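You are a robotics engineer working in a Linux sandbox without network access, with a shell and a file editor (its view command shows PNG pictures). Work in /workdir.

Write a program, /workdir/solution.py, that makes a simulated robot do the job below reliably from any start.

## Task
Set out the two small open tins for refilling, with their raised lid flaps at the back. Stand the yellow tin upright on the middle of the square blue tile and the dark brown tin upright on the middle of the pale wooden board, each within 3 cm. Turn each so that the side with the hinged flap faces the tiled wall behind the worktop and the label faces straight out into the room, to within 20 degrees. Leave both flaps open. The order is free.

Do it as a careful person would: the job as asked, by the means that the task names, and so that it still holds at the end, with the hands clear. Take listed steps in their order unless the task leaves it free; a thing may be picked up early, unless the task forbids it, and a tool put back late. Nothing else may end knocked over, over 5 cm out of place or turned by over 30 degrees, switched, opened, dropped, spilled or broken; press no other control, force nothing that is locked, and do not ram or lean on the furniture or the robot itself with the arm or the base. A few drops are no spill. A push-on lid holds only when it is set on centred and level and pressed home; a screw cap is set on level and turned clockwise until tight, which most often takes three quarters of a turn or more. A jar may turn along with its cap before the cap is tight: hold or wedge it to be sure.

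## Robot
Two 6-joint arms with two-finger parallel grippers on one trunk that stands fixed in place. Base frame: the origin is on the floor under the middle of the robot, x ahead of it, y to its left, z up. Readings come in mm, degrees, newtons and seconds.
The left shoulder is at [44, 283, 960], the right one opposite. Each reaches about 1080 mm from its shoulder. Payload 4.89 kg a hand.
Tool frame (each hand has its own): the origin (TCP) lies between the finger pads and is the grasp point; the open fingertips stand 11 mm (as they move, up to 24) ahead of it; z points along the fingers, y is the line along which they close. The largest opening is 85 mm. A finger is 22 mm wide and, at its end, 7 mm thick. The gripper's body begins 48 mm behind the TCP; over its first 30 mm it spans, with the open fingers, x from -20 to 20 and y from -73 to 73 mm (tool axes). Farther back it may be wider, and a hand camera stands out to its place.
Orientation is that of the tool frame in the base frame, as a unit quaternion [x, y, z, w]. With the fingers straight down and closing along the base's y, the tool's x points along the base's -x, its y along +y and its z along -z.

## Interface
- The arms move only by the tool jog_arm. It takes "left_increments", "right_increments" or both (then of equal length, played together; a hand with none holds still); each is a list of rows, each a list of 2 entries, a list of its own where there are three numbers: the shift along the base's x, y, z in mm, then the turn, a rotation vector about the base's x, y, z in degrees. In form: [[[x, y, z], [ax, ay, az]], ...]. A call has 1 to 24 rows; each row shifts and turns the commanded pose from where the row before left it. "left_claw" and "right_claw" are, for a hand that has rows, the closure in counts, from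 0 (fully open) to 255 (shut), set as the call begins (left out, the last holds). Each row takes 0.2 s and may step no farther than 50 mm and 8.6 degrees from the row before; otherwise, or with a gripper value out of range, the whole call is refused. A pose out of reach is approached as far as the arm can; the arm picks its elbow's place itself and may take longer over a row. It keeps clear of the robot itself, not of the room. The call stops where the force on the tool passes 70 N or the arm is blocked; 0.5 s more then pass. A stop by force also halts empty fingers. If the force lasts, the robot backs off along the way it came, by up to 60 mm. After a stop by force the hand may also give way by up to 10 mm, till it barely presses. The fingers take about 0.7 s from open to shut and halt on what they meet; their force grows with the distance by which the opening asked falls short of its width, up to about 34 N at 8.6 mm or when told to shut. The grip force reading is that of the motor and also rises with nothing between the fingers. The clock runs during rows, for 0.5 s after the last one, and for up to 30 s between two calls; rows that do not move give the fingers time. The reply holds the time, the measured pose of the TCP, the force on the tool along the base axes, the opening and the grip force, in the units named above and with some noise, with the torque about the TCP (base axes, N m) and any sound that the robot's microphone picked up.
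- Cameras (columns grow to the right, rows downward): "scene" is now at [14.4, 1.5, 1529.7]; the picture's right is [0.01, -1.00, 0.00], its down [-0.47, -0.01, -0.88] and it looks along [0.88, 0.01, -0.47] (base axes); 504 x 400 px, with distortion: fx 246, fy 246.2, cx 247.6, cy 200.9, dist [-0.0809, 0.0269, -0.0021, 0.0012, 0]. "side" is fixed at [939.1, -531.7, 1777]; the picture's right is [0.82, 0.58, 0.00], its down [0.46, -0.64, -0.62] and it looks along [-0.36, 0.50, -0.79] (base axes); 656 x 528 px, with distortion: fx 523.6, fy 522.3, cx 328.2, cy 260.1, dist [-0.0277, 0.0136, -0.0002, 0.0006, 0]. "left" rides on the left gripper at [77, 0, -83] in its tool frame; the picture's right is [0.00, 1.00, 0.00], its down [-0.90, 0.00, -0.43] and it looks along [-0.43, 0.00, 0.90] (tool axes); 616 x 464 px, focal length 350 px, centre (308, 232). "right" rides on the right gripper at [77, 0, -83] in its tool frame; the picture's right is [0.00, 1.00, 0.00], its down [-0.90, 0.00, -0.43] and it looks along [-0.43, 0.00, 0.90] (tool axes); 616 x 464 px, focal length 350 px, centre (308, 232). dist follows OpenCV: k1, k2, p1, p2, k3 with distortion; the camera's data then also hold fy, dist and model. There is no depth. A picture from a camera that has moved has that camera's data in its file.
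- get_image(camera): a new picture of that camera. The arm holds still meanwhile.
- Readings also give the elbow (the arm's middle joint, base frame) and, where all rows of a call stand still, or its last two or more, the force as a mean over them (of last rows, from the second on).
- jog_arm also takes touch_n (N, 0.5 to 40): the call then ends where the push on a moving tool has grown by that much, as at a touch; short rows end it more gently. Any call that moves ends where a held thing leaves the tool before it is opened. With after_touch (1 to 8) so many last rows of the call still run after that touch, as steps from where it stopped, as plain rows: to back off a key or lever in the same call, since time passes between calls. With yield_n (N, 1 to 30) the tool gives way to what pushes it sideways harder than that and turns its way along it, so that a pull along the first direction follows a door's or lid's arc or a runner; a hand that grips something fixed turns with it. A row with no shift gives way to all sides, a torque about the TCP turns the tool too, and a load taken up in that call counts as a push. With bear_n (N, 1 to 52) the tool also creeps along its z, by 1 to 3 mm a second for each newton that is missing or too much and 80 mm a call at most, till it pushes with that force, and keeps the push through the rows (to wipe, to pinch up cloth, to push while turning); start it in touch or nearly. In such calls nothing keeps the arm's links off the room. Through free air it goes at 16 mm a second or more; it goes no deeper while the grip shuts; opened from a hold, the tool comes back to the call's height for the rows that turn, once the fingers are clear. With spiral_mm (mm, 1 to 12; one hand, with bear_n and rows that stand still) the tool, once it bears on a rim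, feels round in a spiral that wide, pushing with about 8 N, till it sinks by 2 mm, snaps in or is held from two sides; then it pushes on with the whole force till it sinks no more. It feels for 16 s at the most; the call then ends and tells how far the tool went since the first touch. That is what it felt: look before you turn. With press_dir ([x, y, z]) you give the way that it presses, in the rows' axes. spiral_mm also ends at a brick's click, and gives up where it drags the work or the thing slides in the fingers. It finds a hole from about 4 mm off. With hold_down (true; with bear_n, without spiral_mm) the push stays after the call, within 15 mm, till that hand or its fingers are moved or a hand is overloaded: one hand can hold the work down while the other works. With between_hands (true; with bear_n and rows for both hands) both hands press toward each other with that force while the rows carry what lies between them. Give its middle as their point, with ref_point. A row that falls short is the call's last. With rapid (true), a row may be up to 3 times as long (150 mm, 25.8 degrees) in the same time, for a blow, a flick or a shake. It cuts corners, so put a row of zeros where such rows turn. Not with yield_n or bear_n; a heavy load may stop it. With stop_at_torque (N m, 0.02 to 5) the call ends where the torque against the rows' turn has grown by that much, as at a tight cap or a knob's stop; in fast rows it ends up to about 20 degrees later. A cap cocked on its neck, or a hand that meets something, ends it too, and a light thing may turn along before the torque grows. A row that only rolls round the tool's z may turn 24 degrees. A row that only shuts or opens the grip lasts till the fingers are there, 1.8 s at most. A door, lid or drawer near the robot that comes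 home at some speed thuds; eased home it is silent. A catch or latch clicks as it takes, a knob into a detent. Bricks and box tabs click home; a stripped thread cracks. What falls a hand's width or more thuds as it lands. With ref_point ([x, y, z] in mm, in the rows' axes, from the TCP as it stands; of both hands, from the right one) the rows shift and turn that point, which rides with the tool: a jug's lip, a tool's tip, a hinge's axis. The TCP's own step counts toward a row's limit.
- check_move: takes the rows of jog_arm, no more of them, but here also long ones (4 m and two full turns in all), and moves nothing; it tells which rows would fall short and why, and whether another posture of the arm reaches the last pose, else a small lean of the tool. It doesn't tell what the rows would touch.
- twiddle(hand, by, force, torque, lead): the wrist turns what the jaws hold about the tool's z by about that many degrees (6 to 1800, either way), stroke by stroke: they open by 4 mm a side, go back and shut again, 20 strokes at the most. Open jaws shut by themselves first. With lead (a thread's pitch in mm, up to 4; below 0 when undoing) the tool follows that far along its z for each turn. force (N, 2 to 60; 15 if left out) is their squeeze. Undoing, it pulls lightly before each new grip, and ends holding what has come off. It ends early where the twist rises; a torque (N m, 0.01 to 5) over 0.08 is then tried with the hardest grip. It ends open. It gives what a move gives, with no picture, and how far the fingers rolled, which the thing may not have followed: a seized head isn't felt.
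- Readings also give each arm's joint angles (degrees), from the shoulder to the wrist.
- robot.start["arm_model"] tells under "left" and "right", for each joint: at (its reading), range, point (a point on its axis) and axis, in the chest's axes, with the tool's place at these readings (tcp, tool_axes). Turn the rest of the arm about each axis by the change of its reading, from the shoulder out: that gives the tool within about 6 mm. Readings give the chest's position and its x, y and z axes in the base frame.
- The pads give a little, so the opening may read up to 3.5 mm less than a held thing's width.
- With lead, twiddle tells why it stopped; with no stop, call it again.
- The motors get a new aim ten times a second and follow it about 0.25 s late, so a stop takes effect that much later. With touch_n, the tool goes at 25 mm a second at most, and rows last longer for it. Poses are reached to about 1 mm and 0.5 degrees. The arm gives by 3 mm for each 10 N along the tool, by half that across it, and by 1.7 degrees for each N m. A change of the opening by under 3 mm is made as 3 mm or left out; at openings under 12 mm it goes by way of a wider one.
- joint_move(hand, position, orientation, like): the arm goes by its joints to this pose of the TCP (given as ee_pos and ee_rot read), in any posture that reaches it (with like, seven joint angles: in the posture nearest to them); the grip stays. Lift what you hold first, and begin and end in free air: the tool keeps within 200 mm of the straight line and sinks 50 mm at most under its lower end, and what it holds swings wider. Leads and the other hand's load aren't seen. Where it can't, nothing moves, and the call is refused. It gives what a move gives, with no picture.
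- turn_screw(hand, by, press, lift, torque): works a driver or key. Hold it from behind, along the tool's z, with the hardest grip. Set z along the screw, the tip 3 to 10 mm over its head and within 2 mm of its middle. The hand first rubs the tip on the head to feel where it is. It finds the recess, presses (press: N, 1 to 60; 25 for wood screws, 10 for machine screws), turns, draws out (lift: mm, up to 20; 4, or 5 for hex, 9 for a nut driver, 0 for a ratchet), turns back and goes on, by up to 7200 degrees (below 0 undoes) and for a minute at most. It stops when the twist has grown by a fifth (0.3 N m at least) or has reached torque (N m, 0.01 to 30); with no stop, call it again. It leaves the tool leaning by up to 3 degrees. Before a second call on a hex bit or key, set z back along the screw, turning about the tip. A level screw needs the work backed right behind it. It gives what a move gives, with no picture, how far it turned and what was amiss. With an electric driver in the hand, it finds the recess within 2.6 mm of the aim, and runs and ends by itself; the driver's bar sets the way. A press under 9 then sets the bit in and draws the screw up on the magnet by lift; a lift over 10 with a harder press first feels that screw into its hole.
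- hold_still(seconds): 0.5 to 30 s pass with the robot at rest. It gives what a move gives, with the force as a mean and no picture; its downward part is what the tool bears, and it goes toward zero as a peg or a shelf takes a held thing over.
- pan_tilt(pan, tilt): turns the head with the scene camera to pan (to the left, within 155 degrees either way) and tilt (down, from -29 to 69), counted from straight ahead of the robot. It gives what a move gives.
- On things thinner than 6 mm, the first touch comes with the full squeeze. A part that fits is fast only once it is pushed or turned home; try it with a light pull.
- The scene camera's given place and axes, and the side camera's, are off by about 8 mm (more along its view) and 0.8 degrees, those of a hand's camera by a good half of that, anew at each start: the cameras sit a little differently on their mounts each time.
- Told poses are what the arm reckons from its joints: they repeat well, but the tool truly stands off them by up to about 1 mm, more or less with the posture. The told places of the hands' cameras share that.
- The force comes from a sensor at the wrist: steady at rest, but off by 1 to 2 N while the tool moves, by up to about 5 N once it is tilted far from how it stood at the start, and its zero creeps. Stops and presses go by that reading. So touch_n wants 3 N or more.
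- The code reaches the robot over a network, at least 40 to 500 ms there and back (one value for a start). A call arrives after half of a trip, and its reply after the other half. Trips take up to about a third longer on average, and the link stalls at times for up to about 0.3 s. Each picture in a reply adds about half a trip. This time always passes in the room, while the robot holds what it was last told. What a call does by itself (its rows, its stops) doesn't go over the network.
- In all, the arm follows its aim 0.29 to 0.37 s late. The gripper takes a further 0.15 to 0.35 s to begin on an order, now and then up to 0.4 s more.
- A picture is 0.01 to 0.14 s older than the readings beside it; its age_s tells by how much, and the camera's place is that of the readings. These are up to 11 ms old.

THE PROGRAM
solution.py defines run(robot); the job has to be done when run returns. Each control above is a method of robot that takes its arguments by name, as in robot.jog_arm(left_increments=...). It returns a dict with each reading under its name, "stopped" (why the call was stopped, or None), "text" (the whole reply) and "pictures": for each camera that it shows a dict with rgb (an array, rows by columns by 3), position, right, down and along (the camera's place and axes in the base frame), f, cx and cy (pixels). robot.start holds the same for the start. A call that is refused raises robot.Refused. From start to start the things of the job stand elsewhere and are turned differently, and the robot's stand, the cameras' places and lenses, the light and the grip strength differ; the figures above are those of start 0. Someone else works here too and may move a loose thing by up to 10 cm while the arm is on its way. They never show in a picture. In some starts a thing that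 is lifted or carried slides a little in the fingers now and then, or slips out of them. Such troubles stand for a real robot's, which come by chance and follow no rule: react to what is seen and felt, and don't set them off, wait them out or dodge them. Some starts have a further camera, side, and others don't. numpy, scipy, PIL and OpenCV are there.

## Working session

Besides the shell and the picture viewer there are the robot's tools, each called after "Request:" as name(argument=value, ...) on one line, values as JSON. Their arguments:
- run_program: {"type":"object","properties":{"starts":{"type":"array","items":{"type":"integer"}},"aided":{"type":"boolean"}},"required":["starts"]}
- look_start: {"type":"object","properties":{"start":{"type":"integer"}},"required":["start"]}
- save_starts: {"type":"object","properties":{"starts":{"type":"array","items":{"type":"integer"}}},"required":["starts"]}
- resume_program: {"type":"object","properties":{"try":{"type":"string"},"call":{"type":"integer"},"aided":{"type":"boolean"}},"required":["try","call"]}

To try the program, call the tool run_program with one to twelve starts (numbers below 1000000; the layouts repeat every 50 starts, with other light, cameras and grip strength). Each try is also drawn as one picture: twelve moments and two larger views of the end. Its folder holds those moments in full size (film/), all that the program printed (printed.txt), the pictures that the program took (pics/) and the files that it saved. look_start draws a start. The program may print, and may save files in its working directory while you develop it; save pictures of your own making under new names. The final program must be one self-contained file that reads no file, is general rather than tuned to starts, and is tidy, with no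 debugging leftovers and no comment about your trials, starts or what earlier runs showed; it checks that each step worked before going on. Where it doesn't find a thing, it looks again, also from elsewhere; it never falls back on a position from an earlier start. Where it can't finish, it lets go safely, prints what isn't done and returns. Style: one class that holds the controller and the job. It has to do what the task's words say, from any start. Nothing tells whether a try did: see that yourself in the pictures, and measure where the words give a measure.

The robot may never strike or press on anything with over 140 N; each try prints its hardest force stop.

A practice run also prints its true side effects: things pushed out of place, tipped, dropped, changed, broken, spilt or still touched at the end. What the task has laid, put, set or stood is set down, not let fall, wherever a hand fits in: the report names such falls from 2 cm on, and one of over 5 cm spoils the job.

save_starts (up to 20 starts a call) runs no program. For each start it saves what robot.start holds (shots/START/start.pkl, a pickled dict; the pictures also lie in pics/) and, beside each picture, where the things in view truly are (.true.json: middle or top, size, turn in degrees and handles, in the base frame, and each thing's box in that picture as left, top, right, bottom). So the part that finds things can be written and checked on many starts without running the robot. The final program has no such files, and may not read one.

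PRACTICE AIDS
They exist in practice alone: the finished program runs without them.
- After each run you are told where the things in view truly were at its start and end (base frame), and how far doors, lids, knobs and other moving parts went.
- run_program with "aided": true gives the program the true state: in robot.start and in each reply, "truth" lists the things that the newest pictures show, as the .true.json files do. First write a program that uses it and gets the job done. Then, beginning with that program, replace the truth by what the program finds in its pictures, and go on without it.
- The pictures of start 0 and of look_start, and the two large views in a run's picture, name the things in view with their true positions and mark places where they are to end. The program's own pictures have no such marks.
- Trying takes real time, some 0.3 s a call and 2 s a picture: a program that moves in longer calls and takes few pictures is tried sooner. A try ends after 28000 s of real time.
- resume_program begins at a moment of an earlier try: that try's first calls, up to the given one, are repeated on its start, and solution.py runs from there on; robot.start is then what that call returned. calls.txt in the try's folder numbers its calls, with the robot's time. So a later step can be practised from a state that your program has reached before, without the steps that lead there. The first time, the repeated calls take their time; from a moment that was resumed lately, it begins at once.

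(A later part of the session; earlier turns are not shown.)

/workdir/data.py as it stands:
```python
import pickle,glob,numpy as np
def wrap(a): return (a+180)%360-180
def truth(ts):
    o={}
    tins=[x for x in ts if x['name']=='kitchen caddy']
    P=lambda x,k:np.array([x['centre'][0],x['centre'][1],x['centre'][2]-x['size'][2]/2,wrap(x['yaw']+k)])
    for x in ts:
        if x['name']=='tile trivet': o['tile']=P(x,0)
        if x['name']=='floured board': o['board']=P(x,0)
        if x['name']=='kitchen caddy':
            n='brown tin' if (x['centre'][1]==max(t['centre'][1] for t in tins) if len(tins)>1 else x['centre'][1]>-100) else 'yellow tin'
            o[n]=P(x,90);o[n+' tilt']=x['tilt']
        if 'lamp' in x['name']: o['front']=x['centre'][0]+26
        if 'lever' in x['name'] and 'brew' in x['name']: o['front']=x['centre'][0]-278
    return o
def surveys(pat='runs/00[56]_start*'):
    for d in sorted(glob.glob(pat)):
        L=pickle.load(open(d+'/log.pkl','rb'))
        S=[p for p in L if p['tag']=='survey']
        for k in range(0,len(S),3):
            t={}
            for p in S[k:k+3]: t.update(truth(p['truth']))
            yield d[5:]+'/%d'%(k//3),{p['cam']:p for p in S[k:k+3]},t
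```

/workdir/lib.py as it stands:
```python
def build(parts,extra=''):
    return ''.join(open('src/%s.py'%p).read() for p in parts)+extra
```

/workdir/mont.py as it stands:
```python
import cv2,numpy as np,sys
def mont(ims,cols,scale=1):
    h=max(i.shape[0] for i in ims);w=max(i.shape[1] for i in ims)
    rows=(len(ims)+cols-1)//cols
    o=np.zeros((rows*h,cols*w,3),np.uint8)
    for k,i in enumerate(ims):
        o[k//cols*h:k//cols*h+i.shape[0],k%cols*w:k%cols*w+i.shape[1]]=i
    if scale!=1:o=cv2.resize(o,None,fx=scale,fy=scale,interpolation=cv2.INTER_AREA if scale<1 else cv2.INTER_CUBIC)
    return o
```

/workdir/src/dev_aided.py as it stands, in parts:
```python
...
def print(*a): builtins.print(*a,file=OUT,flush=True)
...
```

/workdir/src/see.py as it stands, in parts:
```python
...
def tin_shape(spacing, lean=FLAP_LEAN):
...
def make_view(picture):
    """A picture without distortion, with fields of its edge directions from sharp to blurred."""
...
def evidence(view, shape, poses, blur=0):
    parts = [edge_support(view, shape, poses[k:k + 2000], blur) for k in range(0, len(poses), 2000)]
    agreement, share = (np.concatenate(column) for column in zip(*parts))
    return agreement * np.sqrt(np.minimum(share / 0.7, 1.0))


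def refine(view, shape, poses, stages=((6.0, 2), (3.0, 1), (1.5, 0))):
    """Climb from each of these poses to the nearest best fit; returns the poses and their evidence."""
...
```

View /workdir/v/a.png

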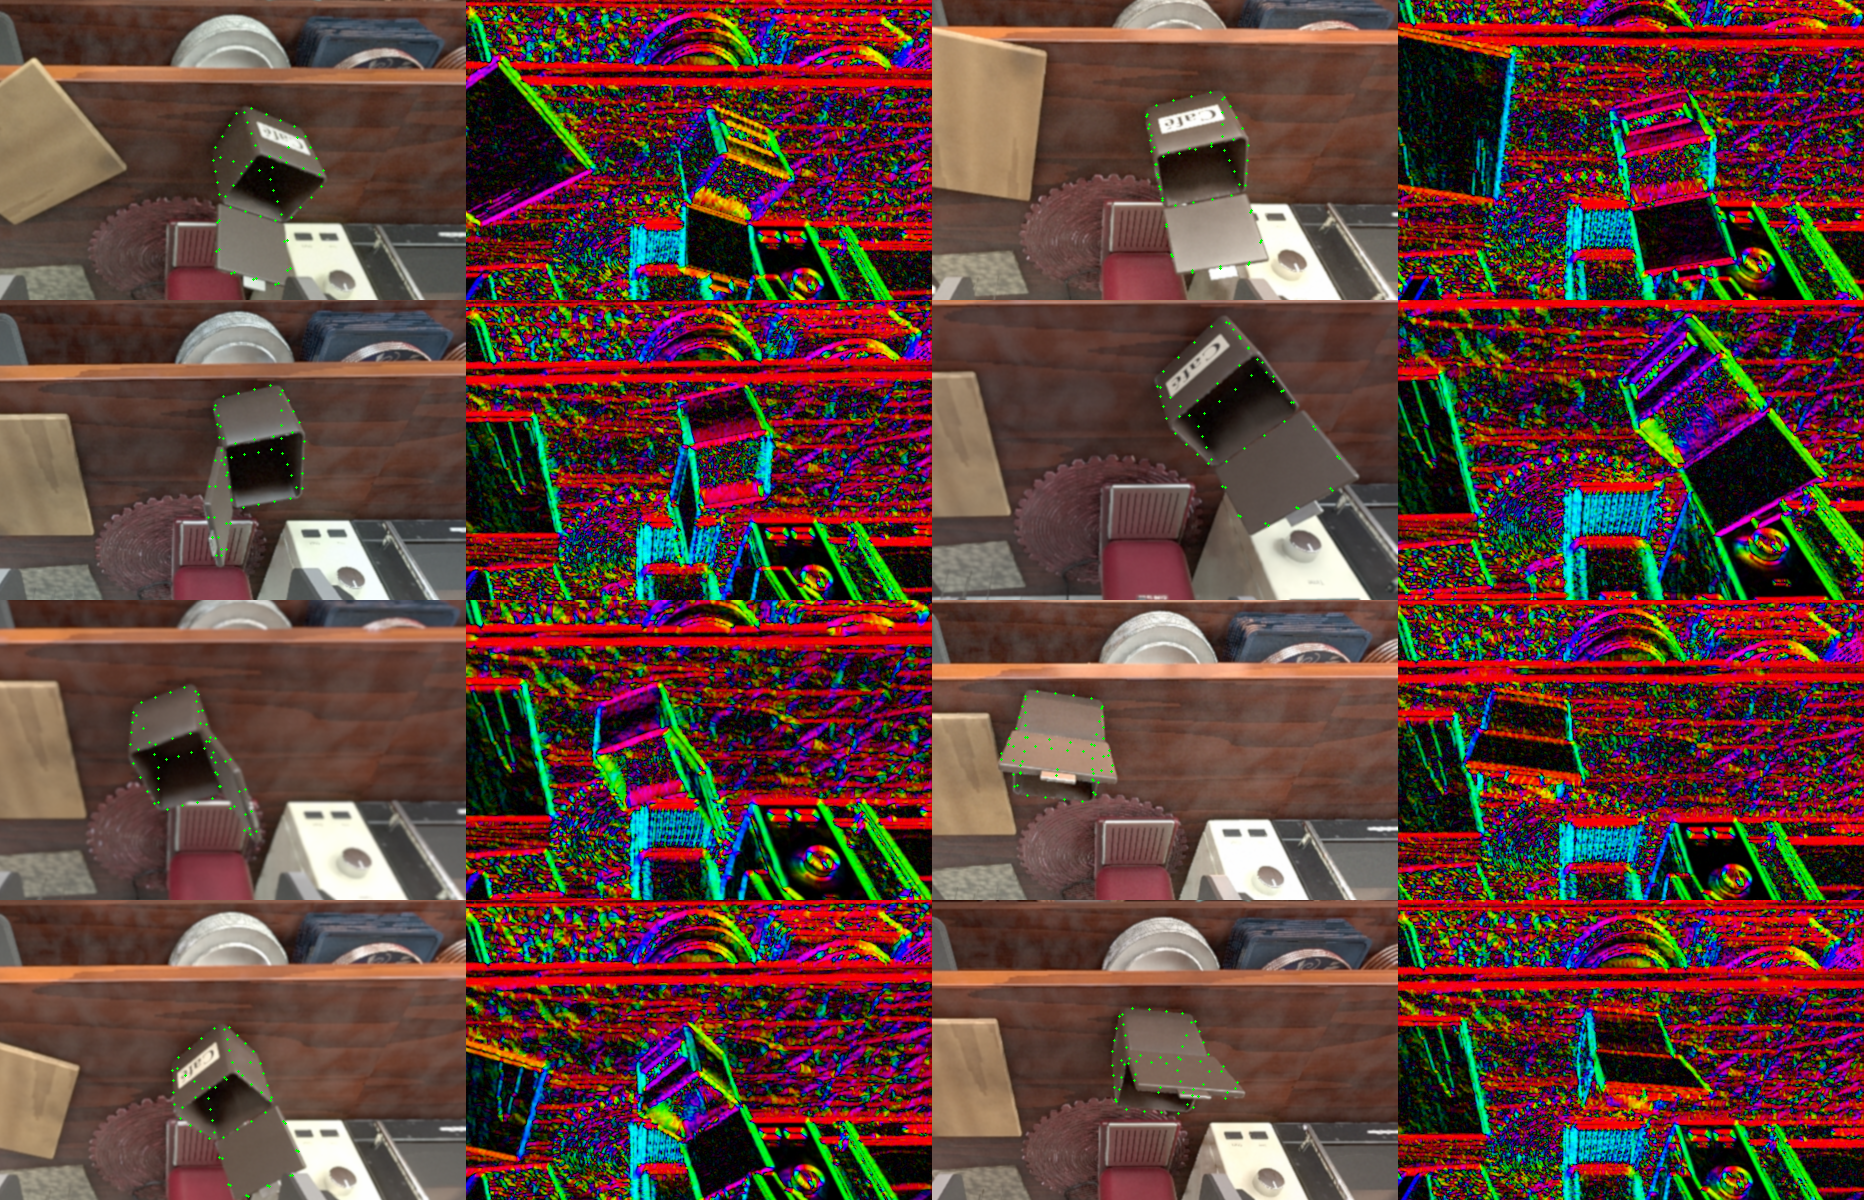

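```bash
cd /workdir; cat >> src/see.py <<'E'


def best_apart(poses, scores, count, apart=25.0):
    """Indices of the best poses, no two of them nearly the same."""
    chosen = []
    order = np.argsort(-scores)[:100 * count]
    while len(order) and len(chosen) < count:
        chosen.append(order[0])
        offset = poses[order] - poses[order[0]]
        order = order[(np.hypot(offset[:, 0], offset[:, 1]) > apart) | (np.abs(wrap(offset[:, 3])) > apart)]
    return np.array(chosen, dtype=int)
E
cat > t2.py <<'E'
from lib import *;exec(build(['head','geom','see']))
from data import surveys
import time,sys
np.set_printoptions(precision=2,suppress=True,linewidth=200)
sh=tin_shape(25);shc=tin_shape(40)
for n,P,t in surveys():
    out=[]
    for cam,name in(('left','brown tin'),('right','yellow tin')):
        t0=time.time()
        v=make_view(P[cam]);vs=make_view(P['scene'])
        ys=np.arange(-200,620,12.) if cam=='left' else np.arange(-650,100,12.)
        G=np.array(list(product(np.arange(600,1150,12.),ys,[906],np.arange(-180,180,12.))))
        s=evidence(v,shc,G,2);t1=time.time()
        k=best_apart(G,s,40);q,f=refine(v,sh,G[k]);t2=time.time()
        q2,f2=refine(vs,sh,q,((9.,1),(4.,1),(2,0)));t3=time.time()
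        d=lambda nm:(np.hypot(*(q-t[nm])[:,:2].T)<25)&(abs(wrap(q[:,3]-t[nm][3]))<15)
        good=d(name);other=d('brown tin')|d('yellow tin')
        j=np.argmax(np.where(other,-1,f));tot=.7*f+.3*f2
        out.append('%s rank %s true %.2f %.2f false %.2f %.2f %s'%(name[:1],np.flatnonzero(good)[:1],f[good].max(initial=0),tot[good].max(initial=0),f[j],tot[~other].max(),(q[j]-t[name])[[0,1,3]].round()))
    print(n[4:],' | '.join(out))
print(t1-t0,t2-t1,t3-t2)
E
python3 t2.py
```

```text
start22/0 b rank [1] true 0.75 0.72 false 0.61 0.57 [ 218.  -78. -158.] | y rank [0] true 0.82 0.79 false 0.57 0.62 [ 12. -17. 342.]
start22/1 b rank [1] true 0.75 0.72 false 0.60 0.57 [ 218.  -78. -159.] | y rank [0] true 0.84 0.86 false 0.68 0.67 [  9.  -3. 178.]
start22/2 b rank [2] true 0.74 0.71 false 0.62 0.58 [ 216.  -80. -160.] | y rank [1] true 0.95 0.93 false 0.72 0.68 [  10.    0. -184.]
start22/3 b rank [0] true 0.78 0.79 false 0.69 0.65 [  -3.   -1. -179.] | y rank [1] true 0.95 0.93 false 0.78 0.72 [  10.   -1. -185.]
start22/4 b rank [2] true 0.71 0.71 false 0.59 0.60 [ 376.  154. -198.] | y rank [1] true 0.95 0.93 false 0.77 0.71 [  12.    0. -184.]
start22/5 b rank [3] true 0.60 0.66 false 0.64 0.59 [ 186.  288. -180.] | y rank [1] true 0.95 0.93 false 0.75 0.70 [  10.    0. -184.]
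start0/0 b rank [4] true 0.78 0.77 false 0.68 0.61 [  -5.    2. -180.] | y rank [0] true 0.87 0.86 false 0.61 0.60 [ -4.  -4. 181.]
start0/1 b rank [4] true 0.78 0.77 false 0.67 0.60 [ 193.  -60. -195.] | y rank [0] true 0.72 0.75 false 0.65 0.68 [ -0.  -4. 180.]
start0/2 b rank [8] true 0.76 0.76 false 0.82 0.74 [ 152. -543. -196.] | y rank [0] true 0.89 0.88 false 0.68 0.65 [   8.   -1. -179.]
start0/3 b rank [11] true 0.68 0.71 false 0.81 0.73 [ 150. -230. -180.] | y rank [0] true 0.90 0.88 false 0.69 0.65 [ -24.  -10. -178.]
start1/0 b rank [0] true 0.74 0.71 false 0.60 0.59 [-10.   1. 183.] | y rank [0] true 0.87 0.86 false 0.63 0.58 [   0.   -2. -178.]
start1/1 b rank [0] true 0.74 0.71 false 0.60 0.57 [388.  18. -85.] | y rank [0] true 0.85 0.86 false 0.77 0.69 [  2.   0. 181.]
start1/2 b rank [0] true 0.75 0.72 false 0.77 0.67 [ 168. -582. -105.] | y rank [0] true 0.91 0.87 false 0.69 0.64 [ -30.   -4. -182.]
start1/3 b rank [10] true 0.61 0.62 false 0.76 0.69 [  66. -228. -182.] | y rank [0] true 0.91 0.87 false 0.71 0.64 [ -31.   -4. -181.]
start2/0 b rank [0] true 0.83 0.78 false 0.61 0.59 [   6.   -2. -175.] | y rank [0] true 0.86 0.84 false 0.79 0.71 [  0.  -8. 179.]
start2/1 b rank [0] true 0.83 0.79 false 0.60 0.59 [   6.   -3. -179.] | y rank [0] true 0.84 0.83 false 0.69 0.63 [  11.  -12. -181.]
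start2/2 b rank [1] true 0.75 0.74 false 0.60 0.55 [   4.   -2. -178.] | y rank [0] true 0.82 0.81 false 0.69 0.63 [  14.  -12. -180.]
start2/3 b rank [2] true 0.59 0.60 false 0.59 0.57 [ 125.  311. -181.] | y rank [0] true 0.84 0.83 false 0.69 0.63 [  12.  -12. -180.]
start3/0 b rank [4] true 0.73 0.74 false 0.63 0.58 [ 199.   43. -292.] | y rank [0] true 0.86 0.85 false 0.47 0.46 [  3.   2. 180.]
start3/1 b rank [3] true 0.73 0.74 false 0.63 0.56 [ 199.   43. -292.] | y rank [0] true 0.80 0.82 false 0.70 0.65 [ 11.   6. 180.]
start3/2 b rank [3] true 0.74 0.75 false 0.63 0.55 [ 204.   60. -108.] | y rank [0] true 0.73 0.77 false 0.71 0.69 [   6.    6. -176.]
start3/3 b rank [16] true 0.59 0.64 false 0.64 0.58 [ -68. -188.  130.] | y rank [0] true 0.72 0.77 false 0.72 0.70 [  12.    2. -176.]
start4/0 b rank [1] true 0.83 0.79 false 0.61 0.56 [ 238.   97. -352.] | y rank [0] true 0.94 0.82 false 0.66 0.59 [129. -30. 183.]
start4/1 b rank [1] true 0.79 0.76 false 0.60 0.56 [ 230.   96. -352.] | y rank [0] true 0.92 0.85 false 0.83 0.75 [   4.  -10. -181.]
start4/2 b rank [18] true 0.57 0.61 false 0.60 0.56 [ 124.  296. -181.] | y rank [0] true 0.91 0.85 false 0.83 0.75 [   4.  -10. -180.]
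start5/0 b rank [14] true 0.54 0.56 false 0.65 0.60 [ 332.    8. -223.] | y rank [0] true 0.82 0.81 false 0.68 0.64 [-15.   3. 178.]
start5/1 b rank [8] true 0.56 0.58 false 0.65 0.59 [ 334.   10. -225.] | y rank [0] true 0.91 0.89 false 0.76 0.67 [   0.    4. -182.]
start5/2 b rank [6] true 0.60 0.61 false 0.62 0.57 [  -8.   -4. -182.] | y rank [0] true 0.92 0.89 false 0.75 0.68 [   2.    6. -184.]
start5/3 b rank [36] true 0.56 0.60 false 0.65 0.59 [ 239.  360. -178.] | y rank [0] true 0.92 0.89 false 0.76 0.67 [  -1.    4. -184.]
start6/0 b rank [3] true 0.65 0.53 false 0.62 0.59 [ 225.  -22. -354.] | y rank [0] true 0.81 0.82 false 0.65 0.63 [  -4.   -2. -181.]
start6/1 b rank [1] true 0.62 0.53 false 0.63 0.59 [ 225.  -24. -355.] | y rank [0] true 0.90 0.84 false 0.72 0.69 [ -26.    0. -174.]
start6/2 b rank [20] true 0.48 0.42 false 0.64 0.62 [ 224.  -40. -344.] | y rank [0] true 0.89 0.84 false 0.69 0.68 [ -26.    0. -174.]
start6/3 b rank [31] true 0.54 0.54 false 0.65 0.61 [ 133.  294. -180.] | y rank [0] true 0.90 0.84 false 0.70 0.69 [ -26.    0. -174.]
start7/0 b rank [11] true 0.73 0.70 false 0.64 0.59 [ -14.   -1. -180.] | y rank [0] true 0.87 0.80 false 0.66 0.62 [   4.    4. -179.]
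start7/1 b rank [20] true 0.72 0.70 false 0.86 0.77 [ 172. -500. -256.] | y rank [0] true 0.84 0.82 false 0.76 0.69 [ -13.   -1. -178.]
start7/2 b rank [8] true 0.66 0.64 false 0.85 0.75 [ 128. -580. -262.] | y rank [0] true 0.83 0.82 false 0.74 0.68 [ -18.   -1. -179.]
start7/3 b rank [15] true 0.55 0.60 false 0.80 0.72 [  66. -198. -180.] | y rank [0] true 0.86 0.84 false 0.76 0.69 [ -12.   -1. -178.]
0.12818145751953125 0.015622138977050781 0.0069696903228759766
```

```bash
cd /workdir; cat > t3.py <<'E'
from lib import *;exec(build(['head','geom','see']))
from data import surveys
from mont import mont
ims=[]
sig=lambda x:1/(1+np.exp(-np.clip(x,-30,30)))
for n,P,t in surveys():
    if n[4:] not in('start4/0','start5/0','start6/0','start6/3','start3/3','start7/2','start1/3','start2/0'): continue
    v=make_view(P['left']);rgb=cv2.GaussianBlur(v.rgb,(0,0),1.0)
    r,g,b=np.moveaxis(np.log(rgb+6),-1,0)
    lum=(r+g+b)/3
    gm=np.hypot(cv2.Sobel(np.log(v.rgb.mean(2)+30),cv2.CV_32F,1,0,scale=1/8),cv2.Sobel(np.log(v.rgb.mean(2)+30),cv2.CV_32F,0,1,scale=1/8))
    gm=cv2.GaussianBlur(gm,(0,0),1)
    G=lambda a:cv2.cvtColor(np.clip(a*255,0,255).astype(np.uint8),cv2.COLOR_GRAY2BGR)[30:320,100:560]
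    ims+=[np.clip(255*(v.rgb[...,::-1]/255)**.7,0,255).astype(np.uint8)[30:320,100:560],G((r-g)/.7),G((g-b+.1)/.6),G(gm/.06)]
cv2.imwrite('v/a.png',mont(ims,4,.85))
E
python3 t3.py
```

```text
(no output)
```

View /workdir/v/a.png

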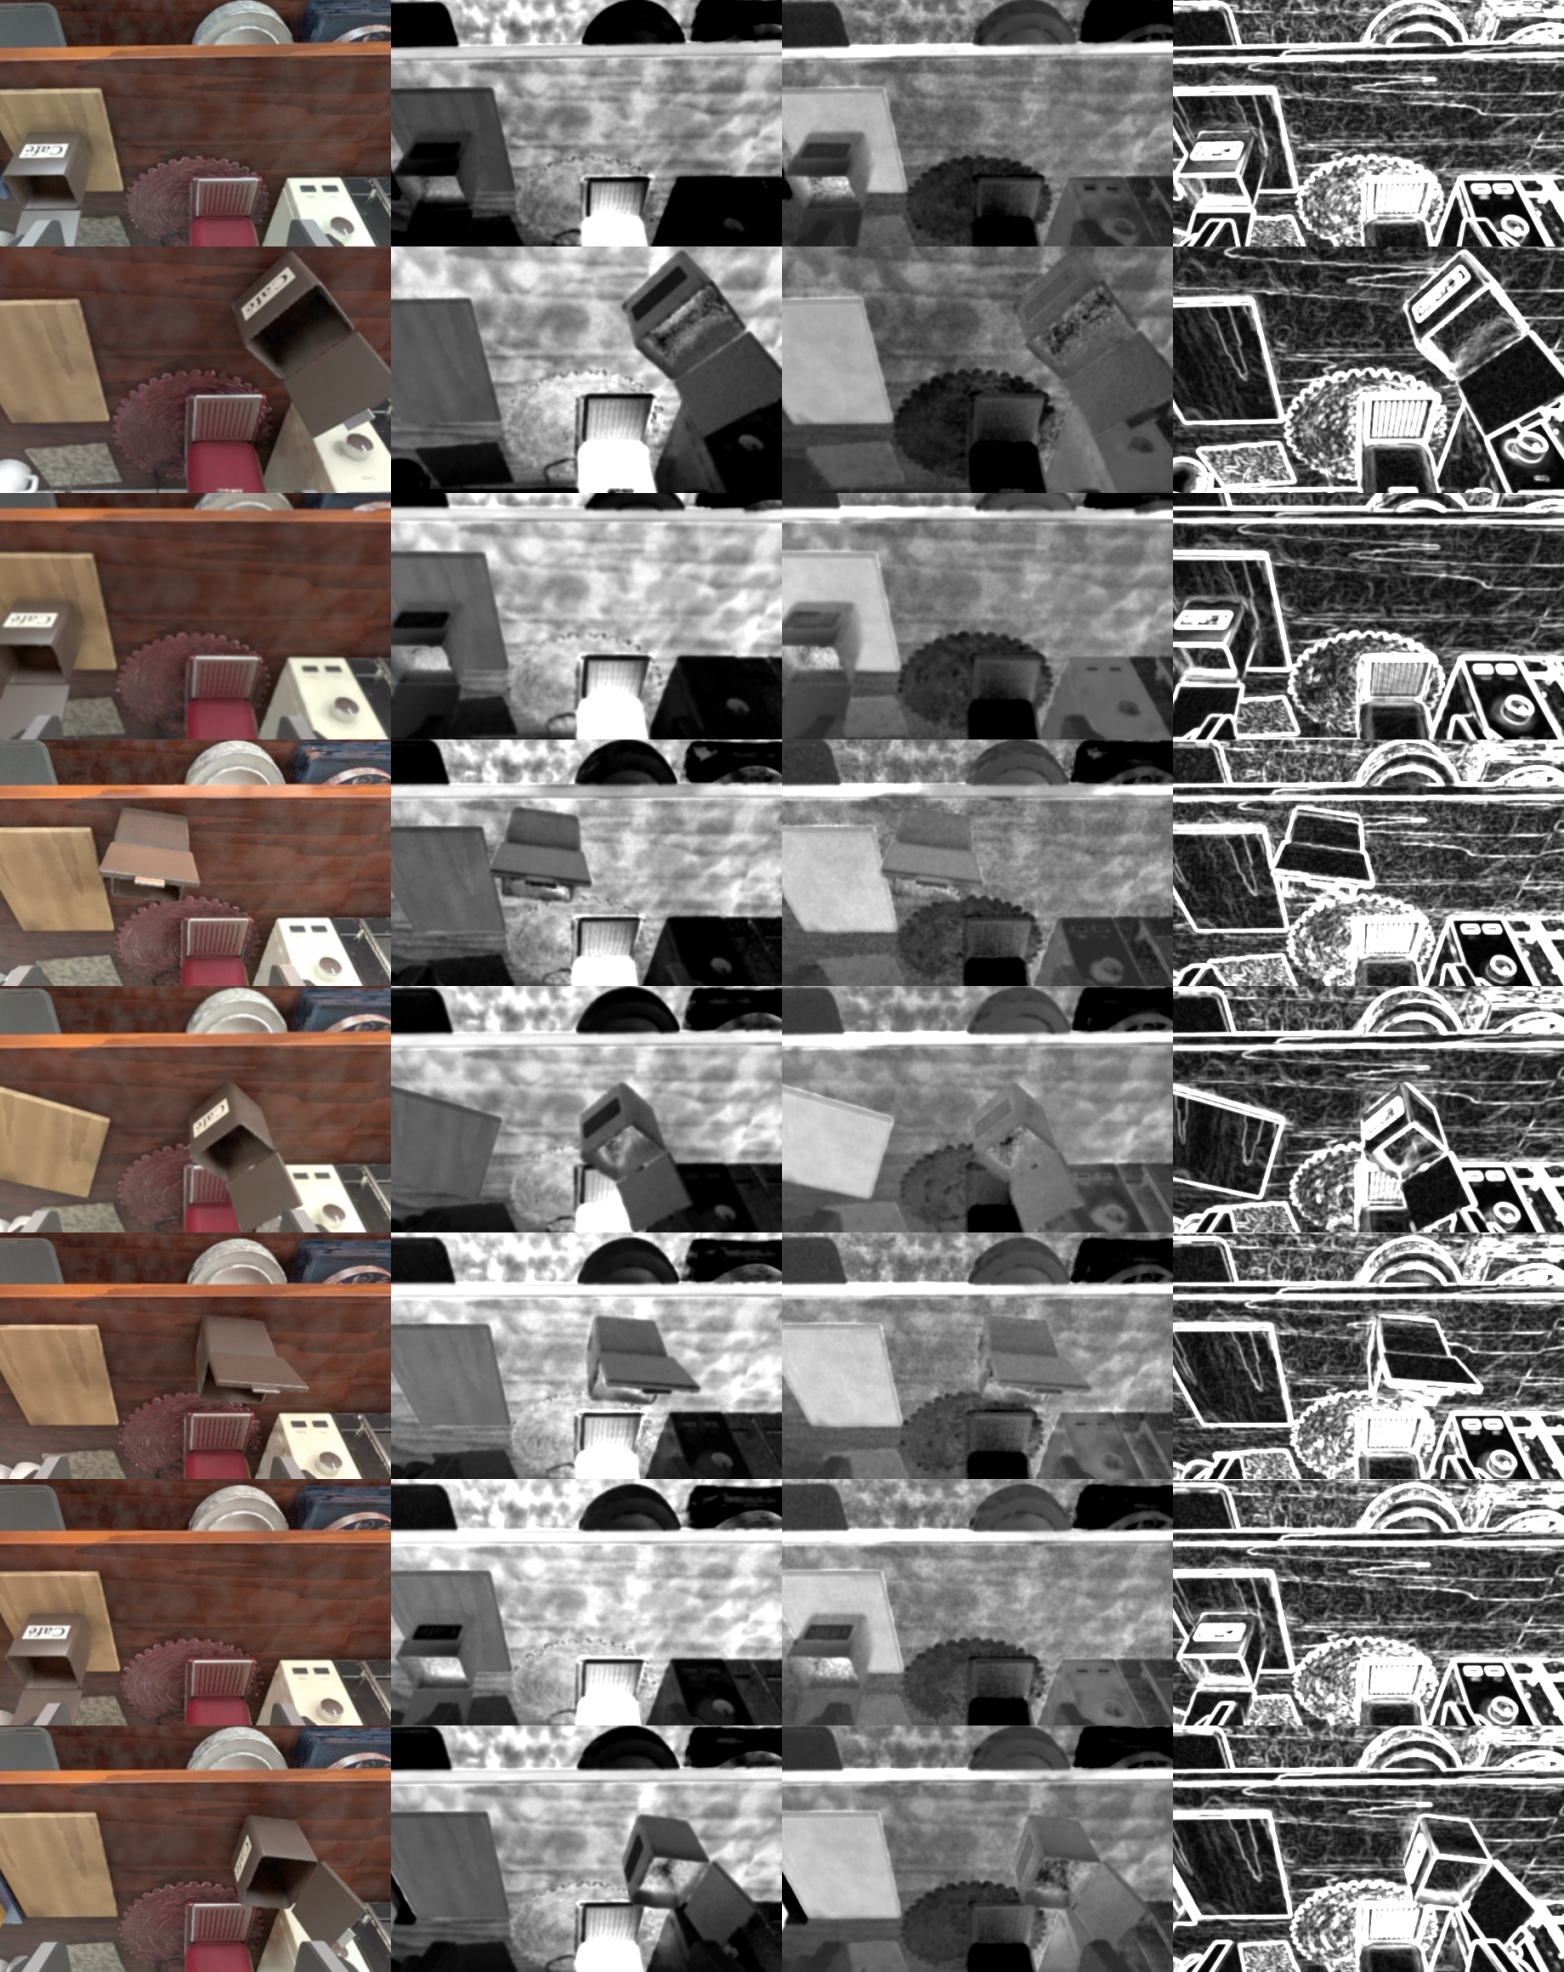

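```bash
cd /workdir && ls && ls src runs v && cat src/head.py src/geom.py src/ctrl.py src/arm.py
```

```text
base.py
data.py
dev.txt
geo.py
lib.py
mont.py
pics
plantest.py
runs
shots
solution.py
src
start0
t1.py
t2.py
t3.py
tab.py
v
runs:
003_start0
004_start0
004_start22
004_start6
005_start22
006_start0
006_start1
006_start2
006_start3
006_start4
006_start5
006_start6
006_start7

src:
arm.py
ctrl.py
dev_aided.py
geom.py
head.py
plan.py
see.py

v:
a.png
b.png
"""Stand two open tins on a tile and a board, with their flaps toward the wall.

A tin is wider than the jaws, so it is pinched by one wall at the rim. The hand
may lean within that wall's plane, which is how far places are reached.

Lengths are in mm and angles in degrees, in the base frame. The pose of a thing
is [x, y, z, heading]: the middle of its foot and, for a tin, the direction in
which its hinge lies. A tool pose is a pair (position, rotation matrix).
"""

from collections import namedtuple
from itertools import product

import cv2
import numpy as np
from scipy.spatial.transform import Rotation

Errand = namedtuple("Errand", "tin base hand")
Grip = namedtuple("Grip", "position rotation out")
Plan = namedtuple("Plan", "cost grip target route")

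ERRANDS = (Errand("yellow tin", "tile", "right"), Errand("brown tin", "board", "left"))

# The things. In a tin's own frame x points to the hinge and z up from the foot.
WORKTOP_Z = 900.0
SLAB_HALF = {"tile": (75.0, 75.0), "board": (125.0, 100.0)}
SLAB_THICKNESS = 12.0
TIN_DEPTH, TIN_WIDTH, TIN_HEIGHT = 45.0, 52.5, 110.0
FLAP_LENGTH, FLAP_LEAN = 90.0, 15.0
UP = np.array([0.0, 0.0, 1.0])
HINGE = np.array([TIN_DEPTH + 2, 0.0, TIN_HEIGHT + 1])
FLAP_UP = np.array([np.sin(np.radians(FLAP_LEAN)), 0.0, np.cos(np.radians(FLAP_LEAN))])
TIN_OUTLINE = np.array(
    [np.array([x, y, z]) for x in (-TIN_DEPTH, 0, TIN_DEPTH) for y in (-TIN_WIDTH, 0, TIN_WIDTH)
     for z in (0, TIN_HEIGHT)]
    + [HINGE + FLAP_LENGTH * FLAP_UP + [0, y, 0] for y in (-TIN_WIDTH, 0, TIN_WIDTH)]
)

# The hand as balls (x, y, z, radius in the tool frame), with the jaws half open.
HAND_BALLS = np.array(
    [[0, side * y, z, r] for side in (1, -1)
     for y, z, r in ((25, 13, 12), (26, -8, 13), (36, -32, 19), (50, -62, 19), (20, -85, 20))]
    + [[0, 0, z, 40] for z in (-135, -175, -215)]
    + [[25, 0, -115, 14], [55, 0, -113, 10], [80, 0, -98, 18], [-44, 0, -98, 18], [-44, 0, -110, 18]],
    dtype=float,
)
CLAW_HALF, CLAW_SHUT, CLAW_OPEN = 135, 255, 0
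ROLL_LIMIT = 170.0
REACH_MARGIN = 10.0
CLEARANCE = 7.0

GRIP_DEPTH = 12.0      # of the TCP under the rim
HOVER = 48.0           # over the grip: the fingertips are then clear of the rim
CARRY_Z = WORKTOP_Z + 44.0
TRAVEL_Z = WORKTOP_Z + 265.0
FREE_STRIP = 215.0     # appliances stand farther than this behind the front edge
REGRIP_COST = 50.0
Shape = namedtuple("Shape", "samples body flap")
View = namedtuple("View", "position projection rgb fields free")
SMOOTH, DARK, CHROMA, FAINT, BLURS = 0.8, 12.0, 2.0, 0.03, (0.7, 1.5, 3.0)


# ---------------------------------------------------------------- geometry

def wrap(angle):
    return (angle + 180.0) % 360.0 - 180.0


def unit(vectors):
    return vectors / np.linalg.norm(vectors, axis=-1, keepdims=True)


def turn_about(axis, angles):
    """Rotation matrices about the axis 'x', 'y' or 'z', shaped like the angles."""
    angles = np.asarray(angles, dtype=float)
    matrices = Rotation.from_euler(axis, angles.reshape(-1, 1), degrees=True).as_matrix()
    return matrices.reshape(angles.shape + (3, 3))


def place(poses, points):
    """Points (n, 3) of a thing's own frame in the base frame, for poses (..., 4)."""
    poses = np.asarray(poses, dtype=float)
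    return points @ np.swapaxes(turn_about("z", poses[..., 3]), -1, -2) + poses[..., None, :3]


def tool_at(poses, grip, raised=0.0):
    """Tool poses for a grip on a tin at these poses (all broadcast), drawn out by so much."""
    turn = turn_about("z", poses[..., 3])
    local = grip.position + np.asarray(raised)[..., None] * grip.out
    return poses[..., :3] + (turn @ local[..., None])[..., 0], turn @ grip.rotation


def box_distance(points, middle, half):
    return np.linalg.norm(np.maximum(np.abs(points - middle) - half, 0.0), axis=-1)


def tin_distance(pose, points):
    """Distance of points from the four walls and the raised flap of a tin."""
    local = (points - pose[:3]) @ turn_about("z", pose[3])
    folded = np.concatenate([np.abs(local[..., :2]), local[..., 2:]], axis=-1)
    on_flap = (local - HINGE) @ turn_about("y", FLAP_LEAN)
    waist, reach = TIN_HEIGHT / 2, FLAP_LENGTH / 2 + 5
    return np.minimum.reduce([
        box_distance(folded, [TIN_DEPTH, 0, waist], [1, TIN_WIDTH, waist]),
        box_distance(folded, [0, TIN_WIDTH, waist], [TIN_DEPTH, 1, waist]),
        box_distance(on_flap, [0, 0, reach], [3, TIN_WIDTH, reach]),
    ])


def hand_balls(tool):
    return HAND_BALLS[:, :3] @ np.swapaxes(tool[1], -1, -2) + tool[0][..., None, :]


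def hand_clearance(tool, tins):
    """Smallest gap between the hand and any of these tins, for each tool pose."""
    balls = hand_balls(tool)
    gaps = [(tin_distance(tin, balls) - HAND_BALLS[:, 3]).min(axis=-1) for tin in tins]
    return np.minimum.reduce(gaps + [np.full(balls.shape[:-2], np.inf)])


def tin_grips():
    """Every pinch at which the hand clears the tin, stacked in one Grip, and their costs.

    The flap is pinched only as a last resort: it brings a far tin within reach
    when it hides the walls from the hand.
    """
    back, left = np.eye(3)[:2]
    rim = TIN_HEIGHT * UP
    near = (0, 9, -9, 18, -18)
    edges = (
        (rim - (TIN_DEPTH - 1) * back, left, UP, near, 0.0),
        (rim + (TIN_WIDTH - 1) * left + 6 * back, back, UP, near, 1.0),
        (rim - (TIN_WIDTH - 1) * left + 6 * back, back, UP, near, 1.0),
        (HINGE + FLAP_LENGTH * FLAP_UP, left, FLAP_UP, (32, -32), 45.0),
    )
    grips, costs = [], []
    for middle, along, out, shifts, cost in edges:
        for shift, lean, flip in product(shifts, np.arange(-45, 46, 7.5), (1, -1)):
            sin, cos = np.sin(np.radians(lean)), np.cos(np.radians(lean))
            z, x = sin * along - cos * out, flip * (cos * along + sin * out)
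            grip = Grip(middle + shift * along - GRIP_DEPTH * out, np.column_stack([x, np.cross(z, x), z]), out)
            way_in = tool_at(np.zeros(4), grip, np.linspace(0, HOVER, 4))
            gap = hand_clearance(way_in, [np.zeros(4)]).min()
            if gap >= CLEARANCE:
                grips.append(grip)
                costs.append(cost + 0.3 * abs(lean) + 0.6 * abs(shift) + 4.0 * max(0.0, 10.0 - gap))
    return Grip(*(np.array(column) for column in zip(*grips))), np.array(costs)


def polyline(corners, step=25.0, turn=6.0):
    """Evenly spaced poses along straight legs between these poses."""
    poses = [corners[0][None]]
    for start, end in zip(corners[:-1], corners[1:]):
        count = int(np.ceil(max(np.linalg.norm((end - start)[:3]) / step, abs(end[3] - start[3]) / turn)))
        poses.append(np.linspace(start, end, count + 1)[1:])
    return np.concatenate(poses)


class TinSetter:
    """The controller and the job."""

    def __init__(self, robot):
        self.robot = robot
        self.state = robot.start
        self.arms = {hand: self.measure_arm(hand) for hand in ("left", "right")}
        self.grips, self.grip_costs = tin_grips()
        self.things = {}
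        self.front = None
        self.wall_heading = 0.0

    # ------------------------------------------------------------ motion

    def tool(self, hand):
        return (np.array(self.state[hand + "_ee_pos"], dtype=float),
                Rotation.from_quat(self.state[hand + "_ee_rot"]).as_matrix())

    def follow(self, hand, path, **options):
        """Run through the poses of a path after its first one; False if a call was stopped."""
        for first in range(1, len(path[0]), 24):
            now = self.tool(hand)
            positions = np.vstack([now[0], path[0][first:first + 24]])
            rotations = Rotation.from_matrix(np.vstack([now[1][None], path[1][first:first + 24]]))
            shifts = np.diff(positions, axis=0)
            turns = (rotations[1:] * rotations[:-1].inv()).as_rotvec(degrees=True)
            shifts *= 49.0 / np.maximum(np.linalg.norm(shifts, axis=1, keepdims=True), 49.0)
            turns *= 8.5 / np.maximum(np.linalg.norm(turns, axis=1, keepdims=True), 8.5)
            rows = np.stack([shifts, turns], axis=1).tolist()
            self.state = self.robot.jog_arm(**{hand + "_increments": rows}, **options)
            if self.state["stopped"]:
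                return False
        return True

    def move(self, hand, end, step=40.0, **options):
        return self.follow(hand, self.sweep(hand, self.tool(hand), end, step), **options)

    def set_jaws(self, hand, claw):
        still = [[[0.0, 0.0, 0.0], [0.0, 0.0, 0.0]]] * 3
        self.state = self.robot.jog_arm(**{hand + "_increments": still, hand + "_claw": claw})

    def load(self, hand):
        """Downward force on the tool at rest."""
        self.state = self.robot.hold_still(seconds=0.6)
        return -self.state[hand + "_mean force"][2]

    def lookout(self, hand):
        """Where a hand waits: high before the worktop, out of the head camera's way."""
        position = np.array([580.0, 250.0 if hand == "left" else -280.0, WORKTOP_Z + 390])
        return position, turn_about("y", 160.0)

    def go_to_lookout(self, hand):
        return self.move(hand, self.lookout(hand), **{hand + "_claw": CLAW_OPEN})

    # ------------------------------------------------------------ the arms' reach

    def measure_arm(self, hand):
        """Shoulder place and link lengths, from the robot's own arm model."""
        model = self.robot.start["arm_model"][hand]
        point, axis = np.array(model["point"]), np.array(model["axis"])

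        def link(inner, outer):
            return np.linalg.norm(np.cross(point[outer] - point[inner], axis[1]))

        return {
            "shoulder": point[0] + self.robot.start["chest position"],
            "offset": (point[6] - point[0]) @ axis[1],
            "length": link(1, 3) + link(3, 4),
            "wrist": abs((point[6] - point[5]) @ axis[5]),
            "tool": abs((model["tcp"] - point[5]) @ axis[6]),
        }

    def wrist_frame(self, hand, position, fingers):
        """Spare reach, and the tool's axes at zero wrist roll, for a TCP place and finger direction."""
        arm = self.arms[hand]
        wrist = position - arm["tool"] * fingers - arm["shoulder"]
        radius = np.maximum(np.hypot(wrist[..., 0], wrist[..., 1]), abs(arm["offset"]))
        bearing = np.arctan2(wrist[..., 1], wrist[..., 0]) - np.arcsin(arm["offset"] / radius)
        across = np.stack([-np.sin(bearing), np.cos(bearing), np.zeros_like(bearing)], axis=-1)
        ahead = unit(np.cross(fingers, across))
        span = np.linalg.norm(wrist - arm["wrist"] * ahead - arm["offset"] * across, axis=-1)
        axes = np.stack(np.broadcast_arrays(-ahead, np.cross(ahead, fingers), fingers), axis=-1)
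        return arm["length"] - span, axes

    def reach(self, hand, tool):
        """Spare reach and wrist roll at these tool poses."""
        spare, axes = self.wrist_frame(hand, tool[0], tool[1][..., 2])
        rolled = np.swapaxes(axes, -1, -2) @ tool[1]
        return spare, np.degrees(np.arctan2(rolled[..., 1, 0], rolled[..., 0, 0]))

    def sweep(self, hand, start, end, step=40.0, turn=6.5):
        """Tool path along a straight line, the wrist rolling the way that its joint allows."""
        rolls = [self.reach(hand, tool)[1] for tool in (start, end)]
        tilt = np.degrees(np.arccos(np.clip(start[1][:, 2] @ end[1][:, 2], -1, 1)))
        angle = np.hypot(tilt, rolls[1] - rolls[0])
        count = int(np.ceil(max(np.linalg.norm(end[0] - start[0]) / step, angle / turn, 1)))
        positions = np.linspace(start[0], end[0], count + 1)
        fingers = unit(np.linspace(start[1][:, 2], end[1][:, 2], count + 1))
        axes = self.wrist_frame(hand, positions, fingers)[1]
        return positions, axes @ turn_about("z", np.linspace(*rolls, count + 1))
```

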